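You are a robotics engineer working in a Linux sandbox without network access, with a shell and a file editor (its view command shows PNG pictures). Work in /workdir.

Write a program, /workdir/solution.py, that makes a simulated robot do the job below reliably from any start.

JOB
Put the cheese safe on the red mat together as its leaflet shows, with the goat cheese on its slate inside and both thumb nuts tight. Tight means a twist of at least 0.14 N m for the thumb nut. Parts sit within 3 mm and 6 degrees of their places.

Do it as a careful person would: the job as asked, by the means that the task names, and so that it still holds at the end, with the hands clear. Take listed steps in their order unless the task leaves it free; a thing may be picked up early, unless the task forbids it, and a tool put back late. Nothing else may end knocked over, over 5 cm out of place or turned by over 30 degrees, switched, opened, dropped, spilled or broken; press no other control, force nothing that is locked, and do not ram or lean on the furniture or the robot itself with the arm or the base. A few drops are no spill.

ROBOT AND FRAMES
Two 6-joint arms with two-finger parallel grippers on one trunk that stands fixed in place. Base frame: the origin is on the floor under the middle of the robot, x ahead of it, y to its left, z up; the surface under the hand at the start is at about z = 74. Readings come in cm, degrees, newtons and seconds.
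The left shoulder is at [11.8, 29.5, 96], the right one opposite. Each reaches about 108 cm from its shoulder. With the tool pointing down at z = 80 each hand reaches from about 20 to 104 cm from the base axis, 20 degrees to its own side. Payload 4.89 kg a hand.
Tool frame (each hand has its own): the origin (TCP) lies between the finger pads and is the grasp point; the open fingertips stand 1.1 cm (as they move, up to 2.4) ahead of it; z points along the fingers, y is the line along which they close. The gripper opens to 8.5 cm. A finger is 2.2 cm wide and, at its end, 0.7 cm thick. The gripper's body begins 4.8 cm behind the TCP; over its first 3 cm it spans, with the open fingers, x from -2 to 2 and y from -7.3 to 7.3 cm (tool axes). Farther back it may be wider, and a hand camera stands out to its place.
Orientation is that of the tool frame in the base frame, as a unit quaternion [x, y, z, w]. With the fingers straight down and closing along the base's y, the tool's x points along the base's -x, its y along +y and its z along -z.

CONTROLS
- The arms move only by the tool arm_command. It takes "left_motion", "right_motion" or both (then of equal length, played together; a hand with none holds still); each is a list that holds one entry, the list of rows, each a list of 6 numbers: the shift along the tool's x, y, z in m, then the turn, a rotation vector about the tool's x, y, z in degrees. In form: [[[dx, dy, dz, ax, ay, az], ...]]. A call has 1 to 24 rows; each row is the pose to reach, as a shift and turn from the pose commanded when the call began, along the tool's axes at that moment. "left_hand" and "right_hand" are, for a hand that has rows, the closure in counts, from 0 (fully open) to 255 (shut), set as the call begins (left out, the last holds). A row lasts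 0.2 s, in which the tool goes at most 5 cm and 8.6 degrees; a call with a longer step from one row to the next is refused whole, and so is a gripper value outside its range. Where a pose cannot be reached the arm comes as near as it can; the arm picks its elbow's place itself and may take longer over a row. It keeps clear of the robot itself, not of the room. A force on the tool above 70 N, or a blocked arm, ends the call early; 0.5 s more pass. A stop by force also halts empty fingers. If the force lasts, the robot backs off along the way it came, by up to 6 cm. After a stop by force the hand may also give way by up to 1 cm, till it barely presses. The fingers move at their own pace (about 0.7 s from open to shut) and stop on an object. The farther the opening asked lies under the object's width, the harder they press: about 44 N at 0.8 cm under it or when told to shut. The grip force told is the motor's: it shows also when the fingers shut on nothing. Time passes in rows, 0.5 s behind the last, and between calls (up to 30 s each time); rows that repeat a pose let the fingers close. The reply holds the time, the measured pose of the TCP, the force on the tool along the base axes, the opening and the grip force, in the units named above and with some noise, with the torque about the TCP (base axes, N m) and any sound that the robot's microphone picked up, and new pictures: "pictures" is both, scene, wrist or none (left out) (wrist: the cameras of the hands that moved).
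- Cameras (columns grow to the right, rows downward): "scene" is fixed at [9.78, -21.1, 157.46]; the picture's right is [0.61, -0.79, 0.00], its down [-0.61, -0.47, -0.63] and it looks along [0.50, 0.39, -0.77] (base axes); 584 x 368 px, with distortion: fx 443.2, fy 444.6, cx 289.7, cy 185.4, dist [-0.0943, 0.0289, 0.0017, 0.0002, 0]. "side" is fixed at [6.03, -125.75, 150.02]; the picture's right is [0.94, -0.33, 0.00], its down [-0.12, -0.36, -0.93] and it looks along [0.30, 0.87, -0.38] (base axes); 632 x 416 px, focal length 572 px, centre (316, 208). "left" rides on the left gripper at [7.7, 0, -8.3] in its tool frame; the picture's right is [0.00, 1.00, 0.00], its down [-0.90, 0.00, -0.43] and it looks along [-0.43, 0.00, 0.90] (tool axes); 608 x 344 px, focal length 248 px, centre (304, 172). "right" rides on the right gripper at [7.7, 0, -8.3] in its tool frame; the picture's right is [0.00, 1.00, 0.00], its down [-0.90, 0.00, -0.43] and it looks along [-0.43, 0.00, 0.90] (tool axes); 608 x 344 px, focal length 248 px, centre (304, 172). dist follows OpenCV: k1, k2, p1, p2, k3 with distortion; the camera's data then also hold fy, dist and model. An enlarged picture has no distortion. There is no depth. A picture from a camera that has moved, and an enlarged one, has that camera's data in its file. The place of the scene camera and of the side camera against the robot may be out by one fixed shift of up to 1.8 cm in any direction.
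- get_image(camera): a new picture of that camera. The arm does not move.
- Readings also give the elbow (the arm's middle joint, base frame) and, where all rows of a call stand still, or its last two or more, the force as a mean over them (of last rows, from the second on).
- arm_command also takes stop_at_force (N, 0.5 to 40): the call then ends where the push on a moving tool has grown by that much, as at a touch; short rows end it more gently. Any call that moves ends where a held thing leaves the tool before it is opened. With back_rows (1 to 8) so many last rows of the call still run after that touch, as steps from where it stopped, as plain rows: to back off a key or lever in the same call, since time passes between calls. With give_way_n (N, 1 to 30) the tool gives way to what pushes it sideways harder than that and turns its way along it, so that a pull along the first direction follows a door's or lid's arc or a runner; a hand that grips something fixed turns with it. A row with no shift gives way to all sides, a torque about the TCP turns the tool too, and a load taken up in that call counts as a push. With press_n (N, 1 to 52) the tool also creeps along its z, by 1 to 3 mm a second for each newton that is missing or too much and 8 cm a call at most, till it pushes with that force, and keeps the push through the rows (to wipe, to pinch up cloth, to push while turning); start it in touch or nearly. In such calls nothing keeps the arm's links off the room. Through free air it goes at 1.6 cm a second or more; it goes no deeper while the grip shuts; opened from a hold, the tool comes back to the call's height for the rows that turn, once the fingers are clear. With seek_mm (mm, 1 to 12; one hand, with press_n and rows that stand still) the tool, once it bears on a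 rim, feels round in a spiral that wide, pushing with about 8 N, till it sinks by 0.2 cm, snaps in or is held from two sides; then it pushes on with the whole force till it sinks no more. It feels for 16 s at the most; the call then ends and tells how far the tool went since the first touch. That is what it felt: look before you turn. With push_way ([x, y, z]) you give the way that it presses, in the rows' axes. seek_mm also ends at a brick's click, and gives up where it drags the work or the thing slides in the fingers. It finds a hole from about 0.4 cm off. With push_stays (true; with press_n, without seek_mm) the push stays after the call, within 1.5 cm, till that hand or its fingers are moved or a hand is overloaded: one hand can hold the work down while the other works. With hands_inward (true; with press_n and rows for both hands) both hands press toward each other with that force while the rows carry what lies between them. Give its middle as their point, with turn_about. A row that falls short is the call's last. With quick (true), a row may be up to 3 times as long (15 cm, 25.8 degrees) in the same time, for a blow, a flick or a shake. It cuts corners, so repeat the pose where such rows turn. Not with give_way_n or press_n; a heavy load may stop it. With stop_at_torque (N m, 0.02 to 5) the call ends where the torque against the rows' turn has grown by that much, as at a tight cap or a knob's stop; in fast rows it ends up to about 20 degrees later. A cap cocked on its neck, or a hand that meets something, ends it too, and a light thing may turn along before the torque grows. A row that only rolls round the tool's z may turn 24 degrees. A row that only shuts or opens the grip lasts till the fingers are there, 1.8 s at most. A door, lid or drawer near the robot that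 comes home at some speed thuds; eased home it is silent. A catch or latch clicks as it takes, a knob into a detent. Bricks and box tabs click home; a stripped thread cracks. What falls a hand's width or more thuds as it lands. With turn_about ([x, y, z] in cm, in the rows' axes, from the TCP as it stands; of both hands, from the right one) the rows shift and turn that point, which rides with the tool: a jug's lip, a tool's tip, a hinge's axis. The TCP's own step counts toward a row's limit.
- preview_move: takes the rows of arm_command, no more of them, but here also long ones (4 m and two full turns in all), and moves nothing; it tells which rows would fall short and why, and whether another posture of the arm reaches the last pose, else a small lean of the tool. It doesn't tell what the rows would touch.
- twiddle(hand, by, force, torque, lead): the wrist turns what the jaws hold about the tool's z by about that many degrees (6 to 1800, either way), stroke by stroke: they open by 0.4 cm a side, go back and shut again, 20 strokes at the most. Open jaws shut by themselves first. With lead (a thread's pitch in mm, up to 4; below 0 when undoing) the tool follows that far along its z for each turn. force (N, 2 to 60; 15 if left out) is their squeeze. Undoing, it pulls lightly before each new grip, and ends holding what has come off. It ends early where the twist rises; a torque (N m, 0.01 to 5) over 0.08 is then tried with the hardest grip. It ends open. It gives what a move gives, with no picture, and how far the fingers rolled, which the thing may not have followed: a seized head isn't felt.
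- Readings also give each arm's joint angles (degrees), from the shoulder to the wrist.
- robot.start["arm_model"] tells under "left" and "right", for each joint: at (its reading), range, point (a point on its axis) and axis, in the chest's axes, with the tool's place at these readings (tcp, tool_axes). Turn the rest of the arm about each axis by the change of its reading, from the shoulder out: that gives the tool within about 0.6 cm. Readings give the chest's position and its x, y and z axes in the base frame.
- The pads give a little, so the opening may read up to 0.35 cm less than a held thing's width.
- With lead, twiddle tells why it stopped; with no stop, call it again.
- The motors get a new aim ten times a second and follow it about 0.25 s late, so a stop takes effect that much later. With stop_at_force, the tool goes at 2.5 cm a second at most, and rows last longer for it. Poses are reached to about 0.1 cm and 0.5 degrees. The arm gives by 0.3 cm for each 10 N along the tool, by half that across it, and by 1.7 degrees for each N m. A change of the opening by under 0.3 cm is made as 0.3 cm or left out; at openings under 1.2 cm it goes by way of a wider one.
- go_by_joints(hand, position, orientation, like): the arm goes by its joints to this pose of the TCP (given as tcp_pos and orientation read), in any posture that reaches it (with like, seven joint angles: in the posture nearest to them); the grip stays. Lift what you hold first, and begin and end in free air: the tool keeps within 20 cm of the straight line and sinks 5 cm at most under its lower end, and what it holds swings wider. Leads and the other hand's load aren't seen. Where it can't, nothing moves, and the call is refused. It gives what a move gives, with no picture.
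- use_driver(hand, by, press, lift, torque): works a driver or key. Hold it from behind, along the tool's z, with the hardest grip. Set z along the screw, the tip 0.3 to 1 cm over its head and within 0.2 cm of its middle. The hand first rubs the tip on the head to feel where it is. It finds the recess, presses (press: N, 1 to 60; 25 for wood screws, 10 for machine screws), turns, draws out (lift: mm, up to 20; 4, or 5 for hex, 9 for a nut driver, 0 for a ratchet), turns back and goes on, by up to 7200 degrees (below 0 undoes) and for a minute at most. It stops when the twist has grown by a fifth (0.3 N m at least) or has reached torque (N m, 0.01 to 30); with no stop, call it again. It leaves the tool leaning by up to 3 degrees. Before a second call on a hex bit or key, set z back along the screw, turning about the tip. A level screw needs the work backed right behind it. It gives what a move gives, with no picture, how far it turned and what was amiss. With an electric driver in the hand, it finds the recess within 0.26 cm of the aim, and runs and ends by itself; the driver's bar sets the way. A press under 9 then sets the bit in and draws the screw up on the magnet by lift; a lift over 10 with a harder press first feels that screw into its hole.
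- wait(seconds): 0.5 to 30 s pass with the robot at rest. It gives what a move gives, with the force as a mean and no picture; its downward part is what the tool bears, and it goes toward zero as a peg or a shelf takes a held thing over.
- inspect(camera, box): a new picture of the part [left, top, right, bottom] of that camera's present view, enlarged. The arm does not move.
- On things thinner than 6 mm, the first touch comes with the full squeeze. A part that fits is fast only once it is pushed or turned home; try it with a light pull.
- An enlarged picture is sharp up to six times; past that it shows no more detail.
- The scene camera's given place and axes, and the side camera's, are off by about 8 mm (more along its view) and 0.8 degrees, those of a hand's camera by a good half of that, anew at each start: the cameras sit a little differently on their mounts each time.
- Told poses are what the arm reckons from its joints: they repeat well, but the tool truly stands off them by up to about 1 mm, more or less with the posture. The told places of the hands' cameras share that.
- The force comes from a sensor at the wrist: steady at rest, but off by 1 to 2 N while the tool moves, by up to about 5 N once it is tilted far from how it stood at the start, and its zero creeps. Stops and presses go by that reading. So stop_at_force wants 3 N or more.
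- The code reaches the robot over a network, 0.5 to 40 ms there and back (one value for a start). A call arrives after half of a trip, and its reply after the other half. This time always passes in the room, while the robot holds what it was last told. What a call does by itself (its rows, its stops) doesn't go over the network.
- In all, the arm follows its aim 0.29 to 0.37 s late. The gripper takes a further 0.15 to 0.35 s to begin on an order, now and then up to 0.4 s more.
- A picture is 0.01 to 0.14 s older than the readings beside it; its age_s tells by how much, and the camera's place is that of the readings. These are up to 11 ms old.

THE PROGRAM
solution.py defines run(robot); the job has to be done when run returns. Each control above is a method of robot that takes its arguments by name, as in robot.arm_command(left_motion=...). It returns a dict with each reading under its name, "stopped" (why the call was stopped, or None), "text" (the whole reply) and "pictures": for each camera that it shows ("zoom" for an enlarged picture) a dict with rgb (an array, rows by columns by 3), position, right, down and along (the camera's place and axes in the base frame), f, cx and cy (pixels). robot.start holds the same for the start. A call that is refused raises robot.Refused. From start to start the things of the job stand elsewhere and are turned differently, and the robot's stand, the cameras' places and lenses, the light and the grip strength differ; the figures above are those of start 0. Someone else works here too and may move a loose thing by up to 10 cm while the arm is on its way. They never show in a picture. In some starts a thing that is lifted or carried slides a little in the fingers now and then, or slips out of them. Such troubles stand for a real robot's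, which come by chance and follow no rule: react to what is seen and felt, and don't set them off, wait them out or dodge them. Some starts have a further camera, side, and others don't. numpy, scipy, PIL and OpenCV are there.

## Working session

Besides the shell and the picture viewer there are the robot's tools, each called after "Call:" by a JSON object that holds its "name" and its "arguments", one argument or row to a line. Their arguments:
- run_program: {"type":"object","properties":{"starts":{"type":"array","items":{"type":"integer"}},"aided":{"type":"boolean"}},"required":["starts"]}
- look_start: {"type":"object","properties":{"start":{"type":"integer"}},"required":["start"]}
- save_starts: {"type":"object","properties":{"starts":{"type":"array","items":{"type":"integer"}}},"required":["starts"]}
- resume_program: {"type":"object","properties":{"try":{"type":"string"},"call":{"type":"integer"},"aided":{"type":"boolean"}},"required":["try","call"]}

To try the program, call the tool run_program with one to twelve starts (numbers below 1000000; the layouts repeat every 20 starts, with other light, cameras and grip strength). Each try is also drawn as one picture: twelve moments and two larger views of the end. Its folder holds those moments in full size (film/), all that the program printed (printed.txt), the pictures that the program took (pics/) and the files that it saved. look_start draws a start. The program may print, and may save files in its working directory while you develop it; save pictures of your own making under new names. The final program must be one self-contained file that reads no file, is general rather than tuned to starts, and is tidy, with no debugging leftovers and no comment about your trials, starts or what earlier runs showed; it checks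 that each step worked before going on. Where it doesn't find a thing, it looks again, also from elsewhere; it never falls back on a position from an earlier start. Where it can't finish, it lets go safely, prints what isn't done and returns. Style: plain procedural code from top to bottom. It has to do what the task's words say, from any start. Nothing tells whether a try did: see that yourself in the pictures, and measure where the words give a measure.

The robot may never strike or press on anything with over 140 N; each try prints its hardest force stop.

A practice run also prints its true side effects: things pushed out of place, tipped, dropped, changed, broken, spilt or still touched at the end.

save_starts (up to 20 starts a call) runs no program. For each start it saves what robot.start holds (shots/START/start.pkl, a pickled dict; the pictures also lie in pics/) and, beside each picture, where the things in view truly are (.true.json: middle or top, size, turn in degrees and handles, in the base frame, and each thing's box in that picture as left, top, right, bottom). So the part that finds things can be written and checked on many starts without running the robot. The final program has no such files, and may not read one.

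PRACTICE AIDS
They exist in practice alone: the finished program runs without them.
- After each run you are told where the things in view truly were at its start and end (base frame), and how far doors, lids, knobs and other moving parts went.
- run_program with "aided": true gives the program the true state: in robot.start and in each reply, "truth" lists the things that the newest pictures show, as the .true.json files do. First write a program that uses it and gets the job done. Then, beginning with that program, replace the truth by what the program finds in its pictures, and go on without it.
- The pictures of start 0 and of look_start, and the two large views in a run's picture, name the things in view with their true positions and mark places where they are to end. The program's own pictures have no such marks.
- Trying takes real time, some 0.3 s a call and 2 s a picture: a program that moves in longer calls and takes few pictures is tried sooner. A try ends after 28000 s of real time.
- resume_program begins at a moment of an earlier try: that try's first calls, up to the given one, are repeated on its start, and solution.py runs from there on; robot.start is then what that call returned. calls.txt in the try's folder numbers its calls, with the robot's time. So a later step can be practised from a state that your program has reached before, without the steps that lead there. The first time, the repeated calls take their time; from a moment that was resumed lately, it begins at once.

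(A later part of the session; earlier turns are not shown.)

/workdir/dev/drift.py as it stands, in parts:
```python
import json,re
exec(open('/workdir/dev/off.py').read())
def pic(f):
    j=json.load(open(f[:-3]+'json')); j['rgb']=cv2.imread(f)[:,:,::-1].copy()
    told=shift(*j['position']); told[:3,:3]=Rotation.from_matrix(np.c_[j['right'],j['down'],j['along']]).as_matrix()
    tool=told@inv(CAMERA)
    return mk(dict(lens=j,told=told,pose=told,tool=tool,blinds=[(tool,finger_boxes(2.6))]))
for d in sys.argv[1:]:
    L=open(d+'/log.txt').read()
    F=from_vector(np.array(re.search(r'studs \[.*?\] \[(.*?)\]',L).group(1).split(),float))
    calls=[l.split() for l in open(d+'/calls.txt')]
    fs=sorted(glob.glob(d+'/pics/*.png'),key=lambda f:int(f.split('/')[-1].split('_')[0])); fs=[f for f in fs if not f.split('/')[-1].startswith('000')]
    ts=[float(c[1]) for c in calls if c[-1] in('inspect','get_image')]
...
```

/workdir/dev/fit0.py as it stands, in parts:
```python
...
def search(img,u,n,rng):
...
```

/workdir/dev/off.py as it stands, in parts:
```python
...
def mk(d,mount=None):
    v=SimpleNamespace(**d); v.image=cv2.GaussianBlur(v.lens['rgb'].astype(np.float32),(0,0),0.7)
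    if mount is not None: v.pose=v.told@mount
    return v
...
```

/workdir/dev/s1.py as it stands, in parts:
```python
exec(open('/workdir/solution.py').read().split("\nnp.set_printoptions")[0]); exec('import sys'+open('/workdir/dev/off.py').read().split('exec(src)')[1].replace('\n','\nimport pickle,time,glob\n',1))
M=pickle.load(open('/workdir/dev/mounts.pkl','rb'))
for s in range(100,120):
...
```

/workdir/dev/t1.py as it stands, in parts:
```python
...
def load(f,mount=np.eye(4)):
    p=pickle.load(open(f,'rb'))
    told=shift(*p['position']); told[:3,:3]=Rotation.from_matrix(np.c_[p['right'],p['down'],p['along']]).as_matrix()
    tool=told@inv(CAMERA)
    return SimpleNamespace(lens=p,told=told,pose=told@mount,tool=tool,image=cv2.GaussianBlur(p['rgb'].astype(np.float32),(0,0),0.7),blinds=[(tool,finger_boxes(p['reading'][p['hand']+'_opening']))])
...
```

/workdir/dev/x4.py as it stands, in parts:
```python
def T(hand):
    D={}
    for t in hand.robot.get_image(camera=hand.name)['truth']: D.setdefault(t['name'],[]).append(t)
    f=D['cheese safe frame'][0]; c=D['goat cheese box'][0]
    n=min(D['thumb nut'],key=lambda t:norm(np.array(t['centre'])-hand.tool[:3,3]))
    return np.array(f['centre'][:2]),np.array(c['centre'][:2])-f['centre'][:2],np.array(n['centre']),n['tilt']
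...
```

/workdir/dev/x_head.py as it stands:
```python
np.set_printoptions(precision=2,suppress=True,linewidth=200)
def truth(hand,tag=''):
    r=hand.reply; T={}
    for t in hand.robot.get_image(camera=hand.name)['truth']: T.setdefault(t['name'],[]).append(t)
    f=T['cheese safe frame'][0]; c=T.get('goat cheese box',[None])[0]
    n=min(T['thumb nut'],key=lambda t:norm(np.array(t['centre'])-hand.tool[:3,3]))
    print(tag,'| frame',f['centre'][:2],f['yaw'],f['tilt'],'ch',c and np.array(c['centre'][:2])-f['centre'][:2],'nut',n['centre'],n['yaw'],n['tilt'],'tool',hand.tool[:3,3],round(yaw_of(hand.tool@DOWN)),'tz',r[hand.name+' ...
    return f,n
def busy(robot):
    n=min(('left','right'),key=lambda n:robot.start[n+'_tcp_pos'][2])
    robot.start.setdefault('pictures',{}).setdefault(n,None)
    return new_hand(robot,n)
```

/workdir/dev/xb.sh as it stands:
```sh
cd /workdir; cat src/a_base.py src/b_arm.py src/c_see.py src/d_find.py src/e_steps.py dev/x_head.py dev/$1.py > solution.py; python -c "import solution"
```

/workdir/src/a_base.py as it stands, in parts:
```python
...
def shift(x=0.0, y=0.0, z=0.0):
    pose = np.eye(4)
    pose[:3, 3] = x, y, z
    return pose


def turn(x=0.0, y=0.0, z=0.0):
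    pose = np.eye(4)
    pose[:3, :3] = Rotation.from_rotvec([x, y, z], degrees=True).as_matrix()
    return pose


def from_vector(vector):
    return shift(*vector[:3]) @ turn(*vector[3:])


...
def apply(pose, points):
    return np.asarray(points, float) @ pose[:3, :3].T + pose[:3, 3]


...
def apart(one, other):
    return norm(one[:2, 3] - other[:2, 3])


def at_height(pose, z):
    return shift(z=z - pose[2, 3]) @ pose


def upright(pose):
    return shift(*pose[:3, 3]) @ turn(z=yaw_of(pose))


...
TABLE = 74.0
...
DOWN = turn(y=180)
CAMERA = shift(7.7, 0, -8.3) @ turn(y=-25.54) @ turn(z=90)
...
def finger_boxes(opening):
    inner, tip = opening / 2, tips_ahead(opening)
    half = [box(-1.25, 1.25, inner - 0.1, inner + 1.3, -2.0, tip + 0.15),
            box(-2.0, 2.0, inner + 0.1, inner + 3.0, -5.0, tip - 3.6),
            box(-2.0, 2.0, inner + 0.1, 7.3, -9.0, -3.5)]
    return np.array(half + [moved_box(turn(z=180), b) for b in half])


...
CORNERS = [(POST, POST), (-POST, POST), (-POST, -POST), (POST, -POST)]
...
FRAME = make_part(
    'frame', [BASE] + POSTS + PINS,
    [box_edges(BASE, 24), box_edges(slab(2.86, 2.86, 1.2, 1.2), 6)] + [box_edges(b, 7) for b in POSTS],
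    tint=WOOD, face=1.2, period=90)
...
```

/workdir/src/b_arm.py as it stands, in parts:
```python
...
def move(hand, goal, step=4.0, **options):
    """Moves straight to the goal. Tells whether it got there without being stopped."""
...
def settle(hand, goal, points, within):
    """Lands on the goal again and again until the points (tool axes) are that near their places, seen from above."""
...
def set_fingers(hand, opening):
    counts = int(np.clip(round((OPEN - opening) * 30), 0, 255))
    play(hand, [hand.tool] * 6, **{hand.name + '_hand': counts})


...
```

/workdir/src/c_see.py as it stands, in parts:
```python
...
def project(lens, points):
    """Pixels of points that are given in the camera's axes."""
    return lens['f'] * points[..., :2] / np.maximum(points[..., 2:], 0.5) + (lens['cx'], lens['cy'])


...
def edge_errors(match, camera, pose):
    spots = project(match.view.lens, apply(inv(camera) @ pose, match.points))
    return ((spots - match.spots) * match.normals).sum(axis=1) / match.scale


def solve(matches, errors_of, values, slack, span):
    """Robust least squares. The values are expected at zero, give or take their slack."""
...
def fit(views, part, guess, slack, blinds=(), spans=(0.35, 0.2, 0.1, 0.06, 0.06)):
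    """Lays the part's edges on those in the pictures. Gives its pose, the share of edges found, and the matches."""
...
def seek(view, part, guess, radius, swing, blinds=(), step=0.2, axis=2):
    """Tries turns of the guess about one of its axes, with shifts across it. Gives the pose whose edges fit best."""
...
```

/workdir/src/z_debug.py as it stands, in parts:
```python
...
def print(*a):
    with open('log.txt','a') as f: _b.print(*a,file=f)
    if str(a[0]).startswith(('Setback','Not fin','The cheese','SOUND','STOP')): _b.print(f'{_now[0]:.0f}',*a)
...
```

View /tmp/m.jpg

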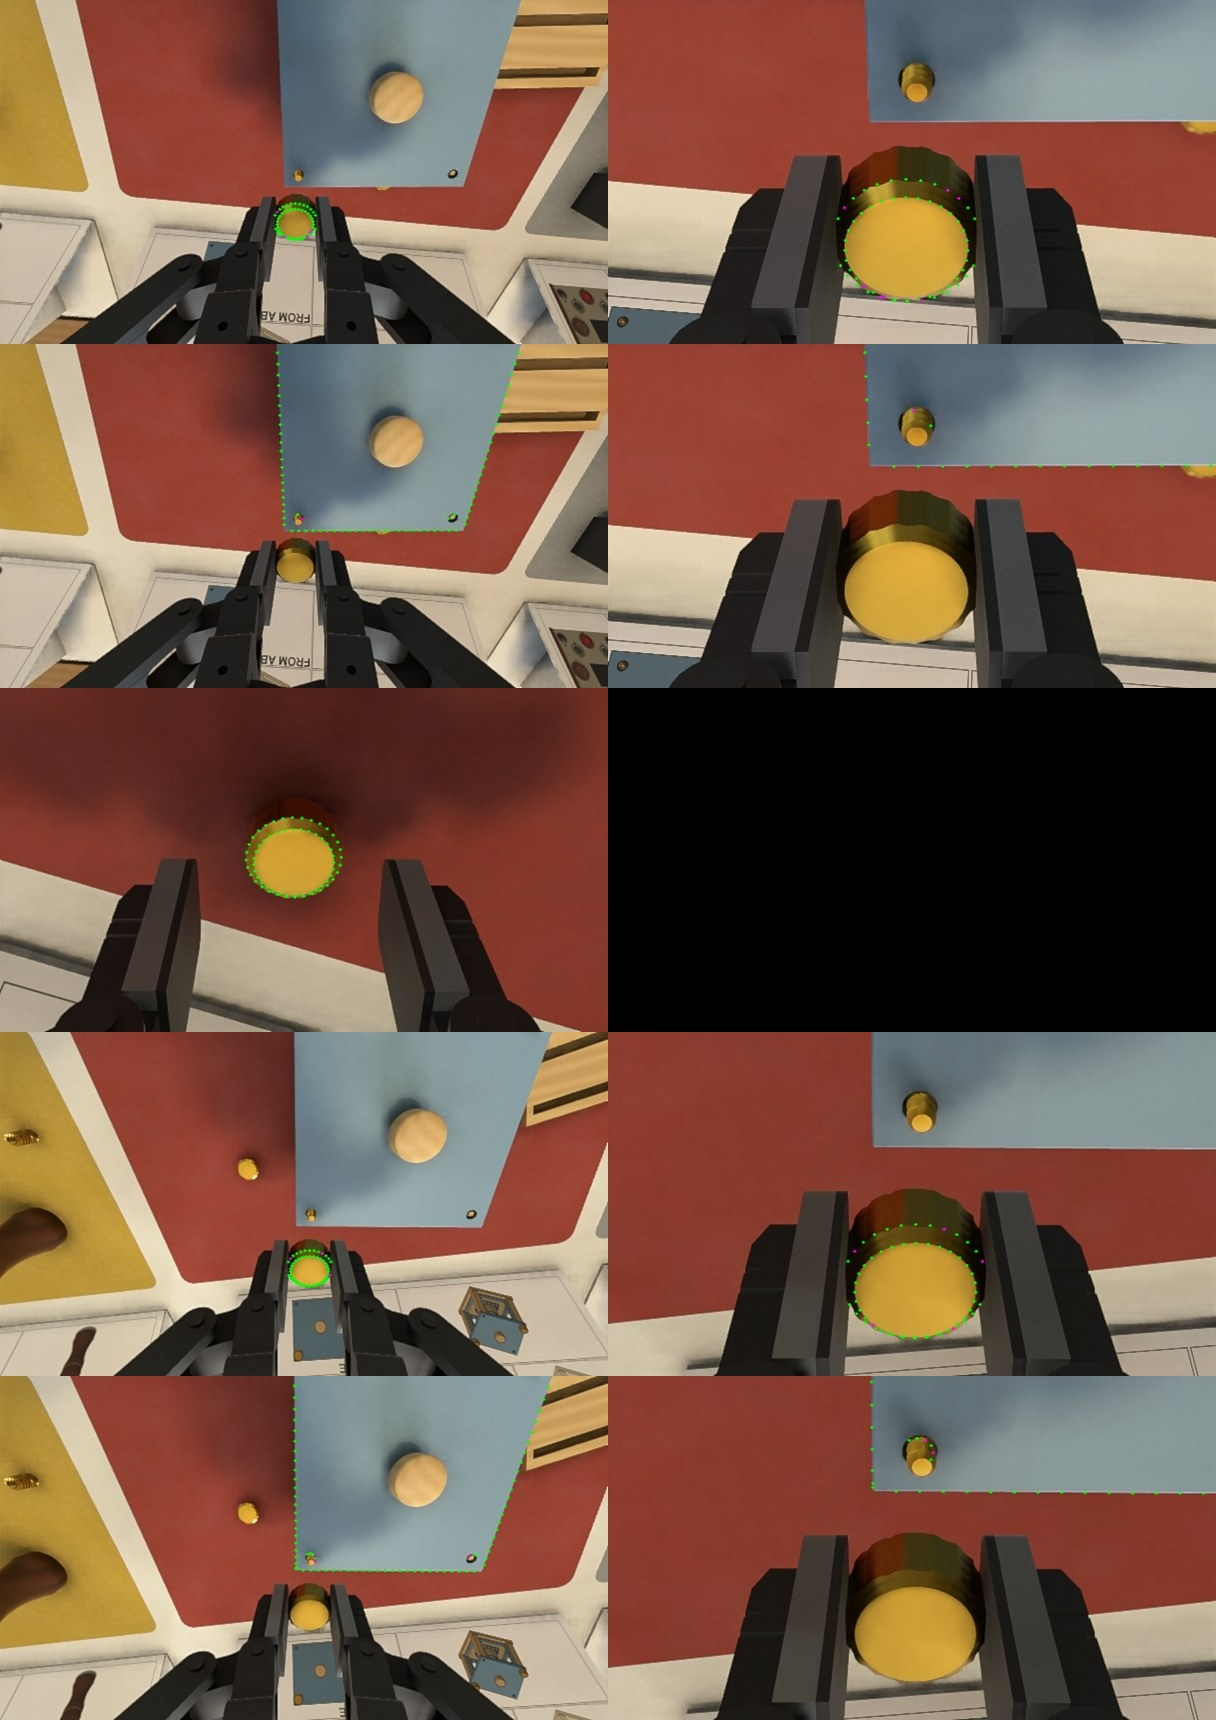

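```bash
cd /workdir; cat > dev/x6.py <<'E'
OFF=(0.15,0.0)
def run(robot):
    hand=busy(robot); stud=np.array([69.42,-9.13])
    goal=shift(*(stud+OFF+(.05,.01)),88.44)@turn(z=7)@DOWN
    move(hand,shift(z=.5)@goal,1); settle(hand,goal,[(0,0,2)],.025); print(hand.tool[:3,3]-goal[:3,3]); truth(hand,'over')
    set_fingers(hand,3.8); truth(hand,'open')
E
sh dev/xb.sh x6
```

```text
(no output)
```

Call:
{"name": "resume_program", "arguments": {
  "try": "018_start28",
  "call": 333,
  "aided": true
}}

```text
start 28: the program ran to its end; ended at 627 s after 8 calls; force stops 0; side effects: none; picture: runs/030_start28/film.png
truly, at the start (base frame, cm): cheese safe frame middle [63.4, -4.4, 79.7], turned -84.0 degrees; cheese slate middle [73.9, -29.6, 74.6], turned -85.0 degrees; goat cheese box middle [78.1, -7.7, 75.4], turned 12.0 degrees; gauze panel middle [48.4, 11.1, 78.7], turned -83.0 degrees; gauze panel middle [52.6, 11.7, 78.7], turned -83.0 degrees; gauze panel middle [56.8, 12.2, 78.7], turned -83.0 degrees; gauze panel middle [60.9, 12.8, 78.7], turned -83.0 degrees; cheese safe roof middle [55.2, -26.8, 75.6], turned 165.0 degrees; thumb nut middle [76.2, -20.8, 74.8], turned 52.0 degrees; thumb nut middle [73.9, 0.9, 74.8], turned 98.0 degrees; panel holder middle [54.7, 11.9, 74.8], turned -83.0 degrees; small valve middle [56.0, 30.0, 77.7], turned -125.0 degrees; control knob middle [56.0, 23.7, 74.9], turned -30.0 degrees; small valve middle [62.0, 30.0, 77.7], turned -40.0 degrees; control knob middle [62.5, 23.7, 74.9], turned -130.0 degrees; short valve holder middle [59.0, 30.0, 74.8], turned -90.0 degrees
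truly, at the end (base frame, cm): cheese safe frame middle [63.4, -4.4, 79.7], turned -84.0 degrees; cheese slate middle [63.4, -4.4, 75.4], turned -84.0 degrees; goat cheese box middle [63.5, -4.4, 77.5], turned -31.0 degrees; gauze panel middle [62.8, 0.9, 79.4], turned 6.0 degrees; gauze panel middle [63.9, -9.6, 79.4], turned -174.0 degrees; gauze panel middle [58.1, -4.9, 79.4], turned -84.0 degrees; gauze panel middle [68.6, -3.8, 79.4], turned -84.0 degrees; cheese safe roof middle [63.3, -4.4, 85.4], turned -174.0 degrees; thumb nut middle [69.3, -9.2, 86.1], turned 38.0 degrees; thumb nut middle [73.9, 0.9, 74.8], turned 98.0 degrees; leaflet middle [93.6, -5.7, 87.3], turned -90.0 degrees; panel holder middle [54.7, 11.9, 74.8], turned -82.0 degrees; grinder spring middle [59.0, -38.5, 75.0], turned -90.0 degrees; grinder body middle [69.0, -43.5, 78.3], turned -90.0 degrees; control knob middle [62.5, 23.7, 74.9], turned -130.0 degrees; small valve middle [56.0, 30.0, 77.7], turned -125.0 degrees
[-0.01  0.01  0.03]
over | frame [63.4, -4.3] -84.0 0 ch [0.1 0. ] nut [69.6, -9.1, 86.4] 46.0 1 tool [69.61 -9.11 88.47] 7 tz 0.01 2.21
open | frame [63.4, -4.4] -84.0 0 ch [0.1 0. ] nut [69.3, -9.2, 86.1] 38.0 0 tool [69.61 -9.1  88.47] 7 tz 0.0 3.76
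```

```bash
cd /workdir; sed -i 's/^OFF=.*/OFF=(0,0.15)/' dev/x6.py; sh dev/xb.sh x6
```

```text
(no output)
```

Call:
{"name": "resume_program", "arguments": {
  "try": "018_start28",
  "call": 333,
  "aided": true
}}

```text
start 28: the program ran to its end; ended at 633 s after 12 calls; force stops 0; side effects: none; picture: runs/031_start28/film.png
truly, at the start (base frame, cm): cheese safe frame middle [63.4, -4.4, 79.7], turned -84.0 degrees; cheese slate middle [73.9, -29.6, 74.6], turned -85.0 degrees; goat cheese box middle [78.1, -7.7, 75.4], turned 12.0 degrees; gauze panel middle [48.4, 11.1, 78.7], turned -83.0 degrees; gauze panel middle [52.6, 11.7, 78.7], turned -83.0 degrees; gauze panel middle [56.8, 12.2, 78.7], turned -83.0 degrees; gauze panel middle [60.9, 12.8, 78.7], turned -83.0 degrees; cheese safe roof middle [55.2, -26.8, 75.6], turned 165.0 degrees; thumb nut middle [76.2, -20.8, 74.8], turned 52.0 degrees; thumb nut middle [73.9, 0.9, 74.8], turned 98.0 degrees; panel holder middle [54.7, 11.9, 74.8], turned -83.0 degrees; small valve middle [56.0, 30.0, 77.7], turned -125.0 degrees; control knob middle [56.0, 23.7, 74.9], turned -30.0 degrees; small valve middle [62.0, 30.0, 77.7], turned -40.0 degrees; control knob middle [62.5, 23.7, 74.9], turned -130.0 degrees; short valve holder middle [59.0, 30.0, 74.8], turned -90.0 degrees
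truly, at the end (base frame, cm): cheese safe frame middle [63.4, -4.3, 79.7], turned -83.0 degrees; cheese slate middle [63.5, -4.3, 75.4], turned -83.0 degrees; goat cheese box middle [63.5, -4.2, 77.5], turned -30.0 degrees; gauze panel middle [62.8, 0.9, 79.4], turned 7.0 degrees; gauze panel middle [64.1, -9.5, 79.4], turned -173.0 degrees; gauze panel middle [58.3, -4.9, 79.4], turned -83.0 degrees; gauze panel middle [68.7, -3.7, 79.4], turned -83.0 degrees; cheese safe roof middle [63.5, -4.3, 85.4], turned -173.0 degrees; thumb nut middle [69.4, -9.0, 86.1], turned 49.0 degrees; thumb nut middle [73.9, 0.9, 74.8], turned 98.0 degrees; leaflet middle [93.6, -5.7, 87.3], turned -90.0 degrees; panel holder middle [54.7, 11.9, 74.8], turned -82.0 degrees; grinder spring middle [59.0, -38.5, 75.0], turned -90.0 degrees; grinder body middle [69.0, -43.5, 78.3], turned -90.0 degrees; control knob middle [62.5, 23.7, 74.9], turned -130.0 degrees; control knob middle [56.0, 23.7, 74.9], turned -30.0 degrees
[ 0.02  0.02 -0.03]
over | frame [63.4, -4.3] -84.0 0 ch [0.1 0. ] nut [69.4, -9.0, 86.4] 46.0 1 tool [69.49 -8.95 88.41] 7 tz 0.0 2.21
open | frame [63.4, -4.3] -83.0 0 ch [0.1 0.1] nut [69.4, -9.0, 86.1] 49.0 0 tool [69.49 -8.95 88.41] 7 tz 0.01 3.76
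```

```bash
cd /workdir; sed -i 's/^OFF=.*/OFF=(-0.11,-0.11)/' dev/x6.py; sh dev/xb.sh x6
```

```text
(no output)
```

Call:
{"name": "resume_program", "arguments": {
  "try": "018_start28",
  "call": 333,
  "aided": true
}}

```text
start 28: the program ran to its end; ended at 624 s after 6 calls; force stops 0; side effects: none; picture: runs/032_start28/film.png
truly, at the start (base frame, cm): cheese safe frame middle [63.4, -4.4, 79.7], turned -84.0 degrees; cheese slate middle [73.9, -29.6, 74.6], turned -85.0 degrees; goat cheese box middle [78.1, -7.7, 75.4], turned 12.0 degrees; gauze panel middle [48.4, 11.1, 78.7], turned -83.0 degrees; gauze panel middle [52.6, 11.7, 78.7], turned -83.0 degrees; gauze panel middle [56.8, 12.2, 78.7], turned -83.0 degrees; gauze panel middle [60.9, 12.8, 78.7], turned -83.0 degrees; cheese safe roof middle [55.2, -26.8, 75.6], turned 165.0 degrees; thumb nut middle [76.2, -20.8, 74.8], turned 52.0 degrees; thumb nut middle [73.9, 0.9, 74.8], turned 98.0 degrees; panel holder middle [54.7, 11.9, 74.8], turned -83.0 degrees; small valve middle [56.0, 30.0, 77.7], turned -125.0 degrees; control knob middle [56.0, 23.7, 74.9], turned -30.0 degrees; small valve middle [62.0, 30.0, 77.7], turned -40.0 degrees; control knob middle [62.5, 23.7, 74.9], turned -130.0 degrees; short valve holder middle [59.0, 30.0, 74.8], turned -90.0 degrees
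truly, at the end (base frame, cm): cheese safe frame middle [63.6, -4.6, 79.7], turned -83.0 degrees; cheese slate middle [63.6, -4.6, 75.4], turned -83.0 degrees; goat cheese box middle [63.5, -4.9, 77.5], turned -37.0 degrees; gauze panel middle [63.0, 0.6, 79.4], turned 7.0 degrees; gauze panel middle [64.3, -9.8, 79.4], turned -173.0 degrees; gauze panel middle [58.4, -5.2, 79.4], turned -83.0 degrees; gauze panel middle [68.8, -3.9, 79.4], turned -83.0 degrees; cheese safe roof middle [63.6, -4.6, 85.4], turned -173.0 degrees; thumb nut middle [69.6, -9.3, 86.1], turned 73.0 degrees; thumb nut middle [73.9, 0.9, 74.8], turned 98.0 degrees; leaflet middle [93.6, -5.7, 87.3], turned -90.0 degrees; panel holder middle [54.7, 11.9, 74.8], turned -82.0 degrees; grinder spring middle [59.0, -38.5, 75.0], turned -90.0 degrees; grinder body middle [69.0, -43.5, 78.3], turned -90.0 degrees; control knob middle [62.5, 23.7, 74.9], turned -130.0 degrees; small valve middle [56.0, 30.0, 77.7], turned -125.0 degrees
[-0.01 -0.02  0.  ]
over | frame [63.4, -4.3] -84.0 0 ch [0.1 0. ] nut [69.3, -9.2, 86.4] 46.0 1 tool [69.35 -9.25 88.44] 7 tz 0.0 2.21
open | frame [63.6, -4.6] -83.0 0 ch [-0.1 -0.3] nut [69.6, -9.3, 86.1] 73.0 0 tool [69.35 -9.25 88.44] 7 tz 0.01 3.76
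```

```bash
cd /workdir; cat > dev/rp.py <<'E'
import json,re,os
exec(open('/workdir/dev/off.py').read())
def pic(f,mount=np.eye(4),opening=2.2):
    j=json.load(open(f[:-3]+'json')); j['rgb']=cv2.imread(f)[:,:,::-1].copy()
    told=shift(*j['position']); told[:3,:3]=Rotation.from_matrix(np.c_[j['right'],j['down'],j['along']]).as_matrix()
    tool=told@inv(CAMERA)
    return mk(dict(lens=j,told=told,pose=told@mount,tool=tool,blinds=[(tool,finger_boxes(opening))]))
def pics(d):
    calls=[l.split() for l in open(d+'/calls.txt')]
    fs=sorted(glob.glob(d+'/pics/*.png'),key=lambda f:int(f.split('/')[-1].split('_')[0])); fs=[f for f in fs if not f.split('/')[-1].startswith('000')]
    return list(zip(fs,[float(c[1]) for c in calls if c[-1] in('inspect','get_image')]))
def mounts(d):
    if os.path.exists(d+'/mounts.pkl'): return pickle.load(open(d+'/mounts.pkl','rb'))
    F=from_vector(np.array(re.search(r'studs \[.*?\] \[(.*?)\]',open(d+'/log.txt').read()).group(1).split(),float)); P=pics(d); out={}
    for name,k in(('left',6),('right',13)):
        ms=[]
        for f,t in P[k:k+7]:
            v=pic(f,opening=8.5); st=[seek(v,FRAME,shift(z=z)@F,2.5,6,step=.25) for z in(-1.2,-.4,.4,1.2)]
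            _,sh,fo=max((fit([v],FRAME,s,(1,1,1,.5,.5,8)) for s in st),key=lambda r:r[1]); ms+=fo if sh>.7 else []
        x=np.zeros(12); g=at_height(upright(F),TABLE)
        for span in(1,.3,.1,.06):
            x=solve(ms,lambda v:np.concatenate([edge_errors(m,m.view.told@from_vector(v[6:]),g@from_vector(v[:6])) for m in ms]),x,(2,2,.05,.1,.1,10)+(.5,)*6,span)
        out[name]=from_vector(x[6:])
    pickle.dump(out,open(d+'/mounts.pkl','wb')); return out
def fits(d):
    o=[]
    for l in open(d+'/log.txt'):
        m=re.match(r'\s+\[(\d+) t=(\d+) (.*?) ([\d.]+)/([\d.]+) n=(\d+) \[(.*?)\]',l)
        if m: o.append(SimpleNamespace(k=int(m[1]),t=int(m[2]),name=m[3],share=float(m[4]),n=int(m[6]),pose=from_vector(np.array(m[7].split(),float))))
    return o
E
cat > dev/n1.py <<'E'
exec(open('/workdir/dev/rp.py').read())
C=[]
for d in sorted(glob.glob('/workdir/runs/018_*')):
    M=mounts(d); P=pics(d); Fi=fits(d)
    for i,f in enumerate(Fi[:-1]):
        if f.name=='thumb nut' and f.pose[2,3]>88 and Fi[i+1].name=='roof':
            j=next(j for j,(p,t) in enumerate(P) if abs(t-f.t)<1 and 'zoom' not in p); h=P[j][0].split('_')[-1][:-4]
            C.append(dict(d=d,hand=h,M=M[h],wide=P[j][0],zoom=P[j+1][0],nut=f.pose,roof=Fi[i+1].pose,table=Fi[i-1].pose,before=P[j-1][0]))
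pickle.dump(C,open('/workdir/dev/nuts.pkl','wb')); print(len(C))
E
time python dev/n1.py
cat > dev/n2.py <<'E'
exec(open('/workdir/dev/rp.py').read())
C=pickle.load(open('/workdir/dev/nuts.pkl','rb')); ims=[]
for c in C:
    v=pic(c['zoom'],c['M']); s=min((c['roof']@shift(x,y,1.6) for x,y in CORNERS),key=lambda p:apart(p,c['nut']))
    u=project(v.lens,apply(inv(v.pose),s[:3,3])).astype(int)
    ims.append(cv2.resize(np.pad(v.lens['rgb'],((40,40),(40,40),(0,0)))[u[1]+5:u[1]+65,u[0]+10:u[0]+70,::-1],None,fx=3,fy=3,interpolation=cv2.INTER_CUBIC))
ims+=[ims[0]*0]*(-len(ims)%7)
cv2.imwrite('/tmp/m.png',np.vstack([np.hstack(ims[i:i+7]) for i in range(0,len(ims),7)]))
E
python dev/n2.py
```

```text
21
real	1m11.996s
user	1m9.705s
sys	0m0.436s
```

View /tmp/m.png

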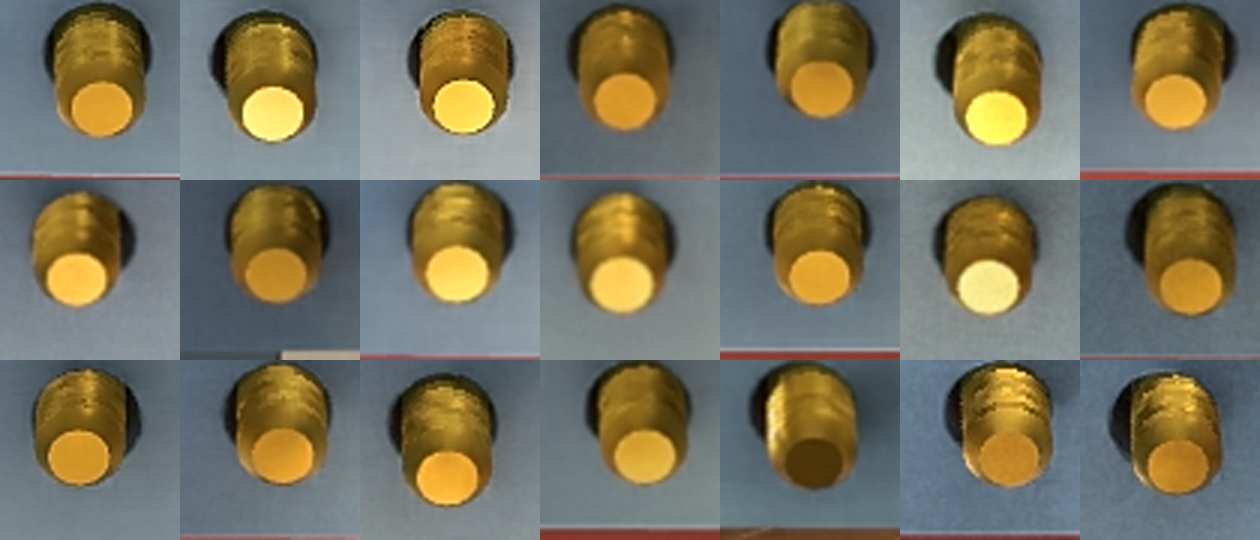

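```bash
cd /workdir; ls; ls src dev; wc -l src/*; cat dev/build.sh dev/xb.sh; cat src/a_base.py src/b_arm.py
```

```text
dev
pics
runs
shots
solution.py
src
start0
dev:
build.sh
c1.py
c2.py
c3.py
c4.py
drift.py
f1.py
f2.py
fit0.py
he0.pkl
lib0.py
mont.py
mounts.pkl
n1.py
n2.py
nuts.pkl
off.py
rp.py
s1.py
s2.py
t1.py
tw.py
x0.py
x1.py
x2.py
x3.py
x4.py
x5.py
x6.py
x_head.py
xb.sh

src:
a_base.py
b_arm.py
c_see.py
d_find.py
d_truth.py
e_steps.py
z_debug.py
  176 src/a_base.py
  121 src/b_arm.py
  168 src/c_see.py
   77 src/d_find.py
   20 src/d_truth.py
  450 src/e_steps.py
   41 src/z_debug.py
 1053 total
cd /workdir; cat src/a_base.py src/b_arm.py src/c_see.py src/d_find.py src/e_steps.py src/z_debug.py > solution.py; python -c "import solution"; python -m pyflakes solution.py 2>/dev/null; date
cd /workdir; cat src/a_base.py src/b_arm.py src/c_see.py src/d_find.py src/e_steps.py dev/x_head.py dev/$1.py > solution.py; python -c "import solution"
"""Puts the cheese safe together: slate, cheese, four gauze panels, roof and two thumb nuts.

Lengths are in cm, angles in degrees, and a pose is a 4 x 4 matrix. A part's origin is the middle of its foot.
"""
from contextlib import suppress
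from itertools import product
from types import SimpleNamespace

import cv2
import numpy as np
from numpy.linalg import inv, norm
from scipy.spatial.transform import Rotation


class Setback(Exception):
    """A step went wrong in a way that a fresh look and another try may mend."""


# ---------------------------------------------------------------- poses

def shift(x=0.0, y=0.0, z=0.0):
    pose = np.eye(4)
    pose[:3, 3] = x, y, z
    return pose


def turn(x=0.0, y=0.0, z=0.0):
    pose = np.eye(4)
    pose[:3, :3] = Rotation.from_rotvec([x, y, z], degrees=True).as_matrix()
    return pose


def from_vector(vector):
    return shift(*vector[:3]) @ turn(*vector[3:])


def to_vector(pose):
    return np.r_[pose[:3, 3], Rotation.from_matrix(pose[:3, :3]).as_rotvec(degrees=True)]


def apply(pose, points):
    return np.asarray(points, float) @ pose[:3, :3].T + pose[:3, 3]


def yaw_of(pose):
    return np.degrees(np.arctan2(pose[1, 0] - pose[0, 1], pose[0, 0] + pose[1, 1]))


def wrap(angle, period=360):
    return (angle + period / 2) % period - period / 2


def apart(one, other):
    return norm(one[:2, 3] - other[:2, 3])


def at_height(pose, z):
    return shift(z=z - pose[2, 3]) @ pose


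def upright(pose):
    return shift(*pose[:3, 3]) @ turn(z=yaw_of(pose))


# ---------------------------------------------------------------- the robot

TABLE = 74.0
TRAVEL_HEIGHT = 97.5
DOWN = turn(y=180)
CAMERA = shift(7.7, 0, -8.3) @ turn(y=-25.54) @ turn(z=90)
OPEN = 8.5
HAND_BODY = [(-3.0, 3.0, -4.0, 4.0, -20, -7.8), (-3.9, 6.5, -3.0, 3.0, -20, -9.3), (6.3, 10.3, -1.6, 1.6, -20, -7.4)]


def tips_ahead(opening):
    """How far the fingertips stand ahead of the TCP."""
    return np.interp(opening, [1.1, 2.5, 4.5, 6.5, 8.5], [2.43, 2.39, 2.18, 1.75, 1.1])


def finger_boxes(opening):
    inner, tip = opening / 2, tips_ahead(opening)
    half = [box(-1.25, 1.25, inner - 0.1, inner + 1.3, -2.0, tip + 0.15),
            box(-2.0, 2.0, inner + 0.1, inner + 3.0, -5.0, tip - 3.6),
            box(-2.0, 2.0, inner + 0.1, 7.3, -9.0, -3.5)]
    return np.array(half + [moved_box(turn(z=180), b) for b in half])


# ---------------------------------------------------------------- the parts
# An edge sample is a point, the edge's direction and the extents of the two faces that meet there.

def box(x0, x1, y0, y1, z0, z1):
    return np.array([[x0, y0, z0], [x1, y1, z1]], float)


def slab(half_x, half_y, z0, z1):
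    return box(-half_x, half_x, -half_y, half_y, z0, z1)


def moved_box(pose, corners):
    return np.sort(apply(pose, corners), axis=0)


def box_edges(corners, most=16):
    size, samples = corners[1] - corners[0], []
    for axis, end_a, end_b in product(range(3), (0, 1), (0, 1)):
        along, a, b = np.roll(np.diag(size), -axis, axis=0)
        count = int(np.clip(size[axis] / 0.2, 2, most))
        for s in (np.arange(count) + 1) / (count + 1) if size[axis] else ():
            point = corners[0] + s * along + end_a * a + end_b * b
            samples.append([point, along / size[axis], a * (1 - 2 * end_a), b * (1 - 2 * end_b)])
    return np.array(samples)


def ring_edges(radius, z, count, x=0.0, y=0.0):
    angles = np.linspace(0, 2 * np.pi, count, endpoint=False)
    out = np.c_[np.cos(angles), np.sin(angles), np.zeros(count)]
    return np.stack([radius * out + (x, y, z), np.cross((0, 0, 1), out), 0 * out, 0 * out], axis=1)


def make_part(name, solids, edges, **facts):
    solids, edges = np.array(solids), np.vstack(edges)
    return SimpleNamespace(name=name, solids=solids, edges=edges, top=max(solids.max(axis=(0, 1))[2], facts['face']),
                           **facts)


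PLAIN = (0.0, 0.0, -0.4), (0.2, 0.25, 0.85)
RED_MAT = (0.76, 0.15, -1.15), (0.22, 0.28, 0.65)
YELLOW_MAT = (0.18, 0.82, -0.42), (0.17, 0.35, 0.6)
WOOD = (0.18, 0.38, -0.26), (0.1, 0.16, 0.4)
BLUE = (-0.2, -0.16, -0.28), (0.13, 0.13, 0.45)
STONE = (-0.03, -0.07, -0.98), (0.1, 0.1, 0.32)
LABEL = (0.0, 0.05, 0.12), (0.2, 0.2, 0.3)
BRASS = (0.16, 1.05, -0.4), (0.3, 0.75, 1.0)

QUARTERS = (0, 90, 180, 270)
POST = 5.45
POST_TOP = 9.8
STUD_TOP = 11.4
ROOF_PLATE = 0.85
CORNERS = [(POST, POST), (-POST, POST), (-POST, -POST), (POST, -POST)]
BASE = slab(6.4, 6.4, 0, 1.2)
POSTS = [moved_box(turn(z=quarter), piece) for quarter in QUARTERS for piece in (
    box(4.8, 6.1, 4.8, 6.1, 1.2, POST_TOP), box(4.3, 4.85, 4.3, 4.85, 1.2, POST_TOP),
    box(4.3, 4.8, 5.65, 6.1, 1.2, POST_TOP), box(5.65, 6.1, 4.3, 4.8, 1.2, POST_TOP))]
PINS = [moved_box(shift(x, y), slab(0.33, 0.33, POST_TOP, STUD_TOP)) for x, y in CORNERS]

# Of each part: its top's colour and height (face), the turn after which it repeats (0 if round) and the heights at
# which it may rest (feet); its width between the fingers, their gape before, their squeeze and their tips' height.
FRAME = make_part(
    'frame', [BASE] + POSTS + PINS,
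    [box_edges(BASE, 24), box_edges(slab(2.86, 2.86, 1.2, 1.2), 6)] + [box_edges(b, 7) for b in POSTS],
    tint=WOOD, face=1.2, period=90)
SLATE = make_part(
    'slate', [slab(2.8, 2.8, 0.1, 1.3)], [box_edges(slab(2.8, 2.8, 0.1, 1.3), 20)],
    tint=STONE, face=1.3, period=90, feet=(0, 1.0), width=5.6, gape=7.0, squeeze=1.0, tips=0.3)
CHEESE = make_part(
    'cheese', [slab(1.7, 1.7, 0, 2.8)], [ring_edges(radius, 2.8, 36) for radius in (1.85, 2.02, 2.38)],
    tint=LABEL, face=2.8, period=0, feet=(0, 2.1), width=4.75, gape=6.4, squeeze=0.3, tips=0.5)
PANEL = make_part(
    'panel', [slab(4.75, 0.35, 0.14, 8.36), slab(4.61, 0.21, 0, 8.5)],
    [box_edges(slab(4.75, 0.35, 0.14, 8.36), 20), box_edges(slab(4.61, 0.21, 8.5, 8.5), 6)]
    + [box_edges(box(-3.55, 3.55, y, y, 1.05, 7.45), 4) for y in (-0.35, 0.35)],
    tint=BLUE, face=8.4, period=180, feet=(0.5, 1.2), width=0.7, gape=2.6, squeeze=0.7, tips=6.0)
ROOF = make_part(
    'roof', [slab(6.4, 6.4, 0, ROOF_PLATE), slab(1.3, 1.3, ROOF_PLATE, 3.2)],
    [box_edges(slab(6.4, 6.4, 0, ROOF_PLATE), 24)] + [ring_edges(0.34, ROOF_PLATE, 12, x, y) for x, y in CORNERS],
    tint=BLUE, face=ROOF_PLATE, period=90, feet=(0, POST_TOP, STUD_TOP), width=2.6, gape=4.6, squeeze=1.2, tips=1.25)
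NUT = make_part(
    'thumb nut', [slab(0.7, 0.7, 0, 1.4)], [ring_edges(0.9, 1.6, 32), ring_edges(1.08, 1.4, 32)],
    tint=BRASS, face=1.5, period=0, feet=(0, POST_TOP + ROOF_PLATE), width=2.16, gape=3.8, squeeze=1.0, tips=0.35)

# The leaflet's steps, with each part's seat on the frame. The brass studs are on the posts (+, +) and (-, -).
STEPS = ([(SLATE, shift(z=0.8)), (CHEESE, shift(z=2.1))]
         + [(PANEL, turn(z=quarter) @ shift(0, 5.25, 1.2)) for quarter in QUARTERS]
         + [(ROOF, shift(z=POST_TOP))]
         + [(NUT, shift(x, y, POST_TOP + ROOF_PLATE)) for x, y in CORNERS[::2]])


# ---------------------------------------------------------------- moving an arm

def new_hand(robot, name):
    hand = SimpleNamespace(robot=robot, name=name, side=1 if name == 'left' else -1, drift=np.zeros(3),
                           mount=np.eye(4), lens=robot.start['pictures'][name], table=TABLE, part=None, grip=None,
                           source=None)
    note(hand, robot.start)
    return hand


def note(hand, reply):
    """Takes over the hand's readings."""
    hand.tool = shift(*(reply[hand.name + '_tcp_pos'] + hand.drift))
    hand.tool[:3, :3] = Rotation.from_quat(reply[hand.name + '_orientation']).as_matrix()
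    hand.opening = reply[hand.name + '_opening']
    hand.reply = reply
    return reply


def arm_plane(hand, tool):
    """The heading of the plane in which the arm folds at this pose, and the reach that it has to spare."""
    x, y, z = apply(tool, (0, 0, -24.2)) - (6, 42 * hand.side, 96)
    distance = max(np.hypot(x, y), 14)
    heading = np.degrees(np.arctan2(y, x) + hand.side * np.arcsin(13.3 / distance))
    return heading, 81.7 - np.hypot(np.sqrt(distance ** 2 - 13.3 ** 2) - 10, z)


def spare_reach(hand, tool):
    return arm_plane(hand, tool)[1]


def within_reach(hand, tool):
    toward = np.r_[(6, 42 * hand.side) - tool[:2, 3], 0]
    while spare_reach(hand, tool) < 0.8:
        tool = shift(*(0.25 * toward / norm(toward))) @ tool
    return tool


def wrist_roll(hand, tool):
    return wrap(yaw_of(tool @ DOWN) - arm_plane(hand, tool)[0])


def play(hand, poses, **options):
    rows = [to_vector(inv(hand.tool) @ pose) / (100, 100, 100, 1, 1, 1) for pose in poses]
    reply = note(hand, hand.robot.arm_command(**{hand.name + '_motion': [np.array(rows).tolist()]}, **options))
    if hand.part and hand.opening < hand.part.width - 0.22:
        name, hand.part = hand.part.name, None
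        raise Setback(f'the {name} slipped out of the fingers')
    return reply


def line(hand, goal, step):
    """Poses on the straight way to the goal. The wrist never rolls through the end of its range."""
    start = hand.tool
    yaw0, yaw1 = (arm_plane(hand, pose)[0] + wrist_roll(hand, pose) for pose in (start, goal))
    lean = to_vector(inv(turn(z=-yaw0) @ start) @ turn(z=-yaw1) @ goal)[3:]
    way = goal[:3, 3] - start[:3, 3]
    count = int(max(norm(way) / step, (abs(yaw1 - yaw0) + norm(lean)) / 8)) + 1
    poses = []
    for s in np.arange(1, count + 1) / count:
        poses.append(turn(z=s * (yaw1 - yaw0)) @ start @ turn(*(s * lean)))
        poses[-1][:3, 3] = start[:3, 3] + s * way
    return poses


def move(hand, goal, step=4.0, **options):
    """Moves straight to the goal. Tells whether it got there without being stopped."""
    for _ in range(12):
        poses = line(hand, goal, step)
        last = len(poses) <= 21
        if play(hand, poses + [goal] * 2 if last else poses[:20], **options)['stopped']:
            return False
        if last:
            return norm(hand.tool[:3, 3] - goal[:3, 3]) < 0.6
    return False


def travel(hand, goal):
    """Goes to the goal over the top of everything on the table, and feels its way down."""
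    low = goal[2, 3] < TRAVEL_HEIGHT - 0.5
    if apart(hand.tool, goal) > 1.5 or norm(to_vector(inv(hand.tool) @ goal)[3:]) > 10:
        rise(hand)
        if low:
            move(hand, within_reach(hand, at_height(goal, TRAVEL_HEIGHT)))
    if not (move(hand, goal, 0.5, stop_at_force=6.0) if low else move(hand, goal)):
        raise Setback(f'the {hand.name} hand was stopped on its way')


def rise(hand):
    for z, step in ((min(hand.tool[2, 3] + 1.5, 94), 0.5), (94, 2.5), (TRAVEL_HEIGHT, 2.5)):
        if hand.tool[2, 3] < z - 0.5:
            move(hand, within_reach(hand, at_height(hand.tool, z)), step)


def settle(hand, goal, points, within):
    """Lands on the goal again and again until the points (tool axes) are that near their places, seen from above."""
    for attempt in range(16):
        miss = apply(goal, points) - apply(hand.tool, points)
        if norm(miss[:, :2], axis=1).max() < within * (1 + attempt / 10) and abs(miss[:, 2].mean()) < 0.15:
            return
        angle = 2.4 * attempt
        aside = shift(0.3 * np.cos(angle), 0.3 * np.sin(angle), 0.4) @ goal @ turn(np.sin(angle), np.cos(angle), 1.5)
        play(hand, [aside, aside, goal, goal, goal])


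def lower(hand, z, step, force=4.0):
    """Goes straight down to that height, or until it touches. Tells whether it got there."""
    return move(hand, at_height(hand.tool, z), step, stop_at_force=force)


def set_fingers(hand, opening):
    counts = int(np.clip(round((OPEN - opening) * 30), 0, 255))
    play(hand, [hand.tool] * 6, **{hand.name + '_hand': counts})


def park(hand):
    place = shift(38, 48 * hand.side, 106) @ DOWN
    if apart(hand.tool, place) > 1:
        travel(hand, place)
```

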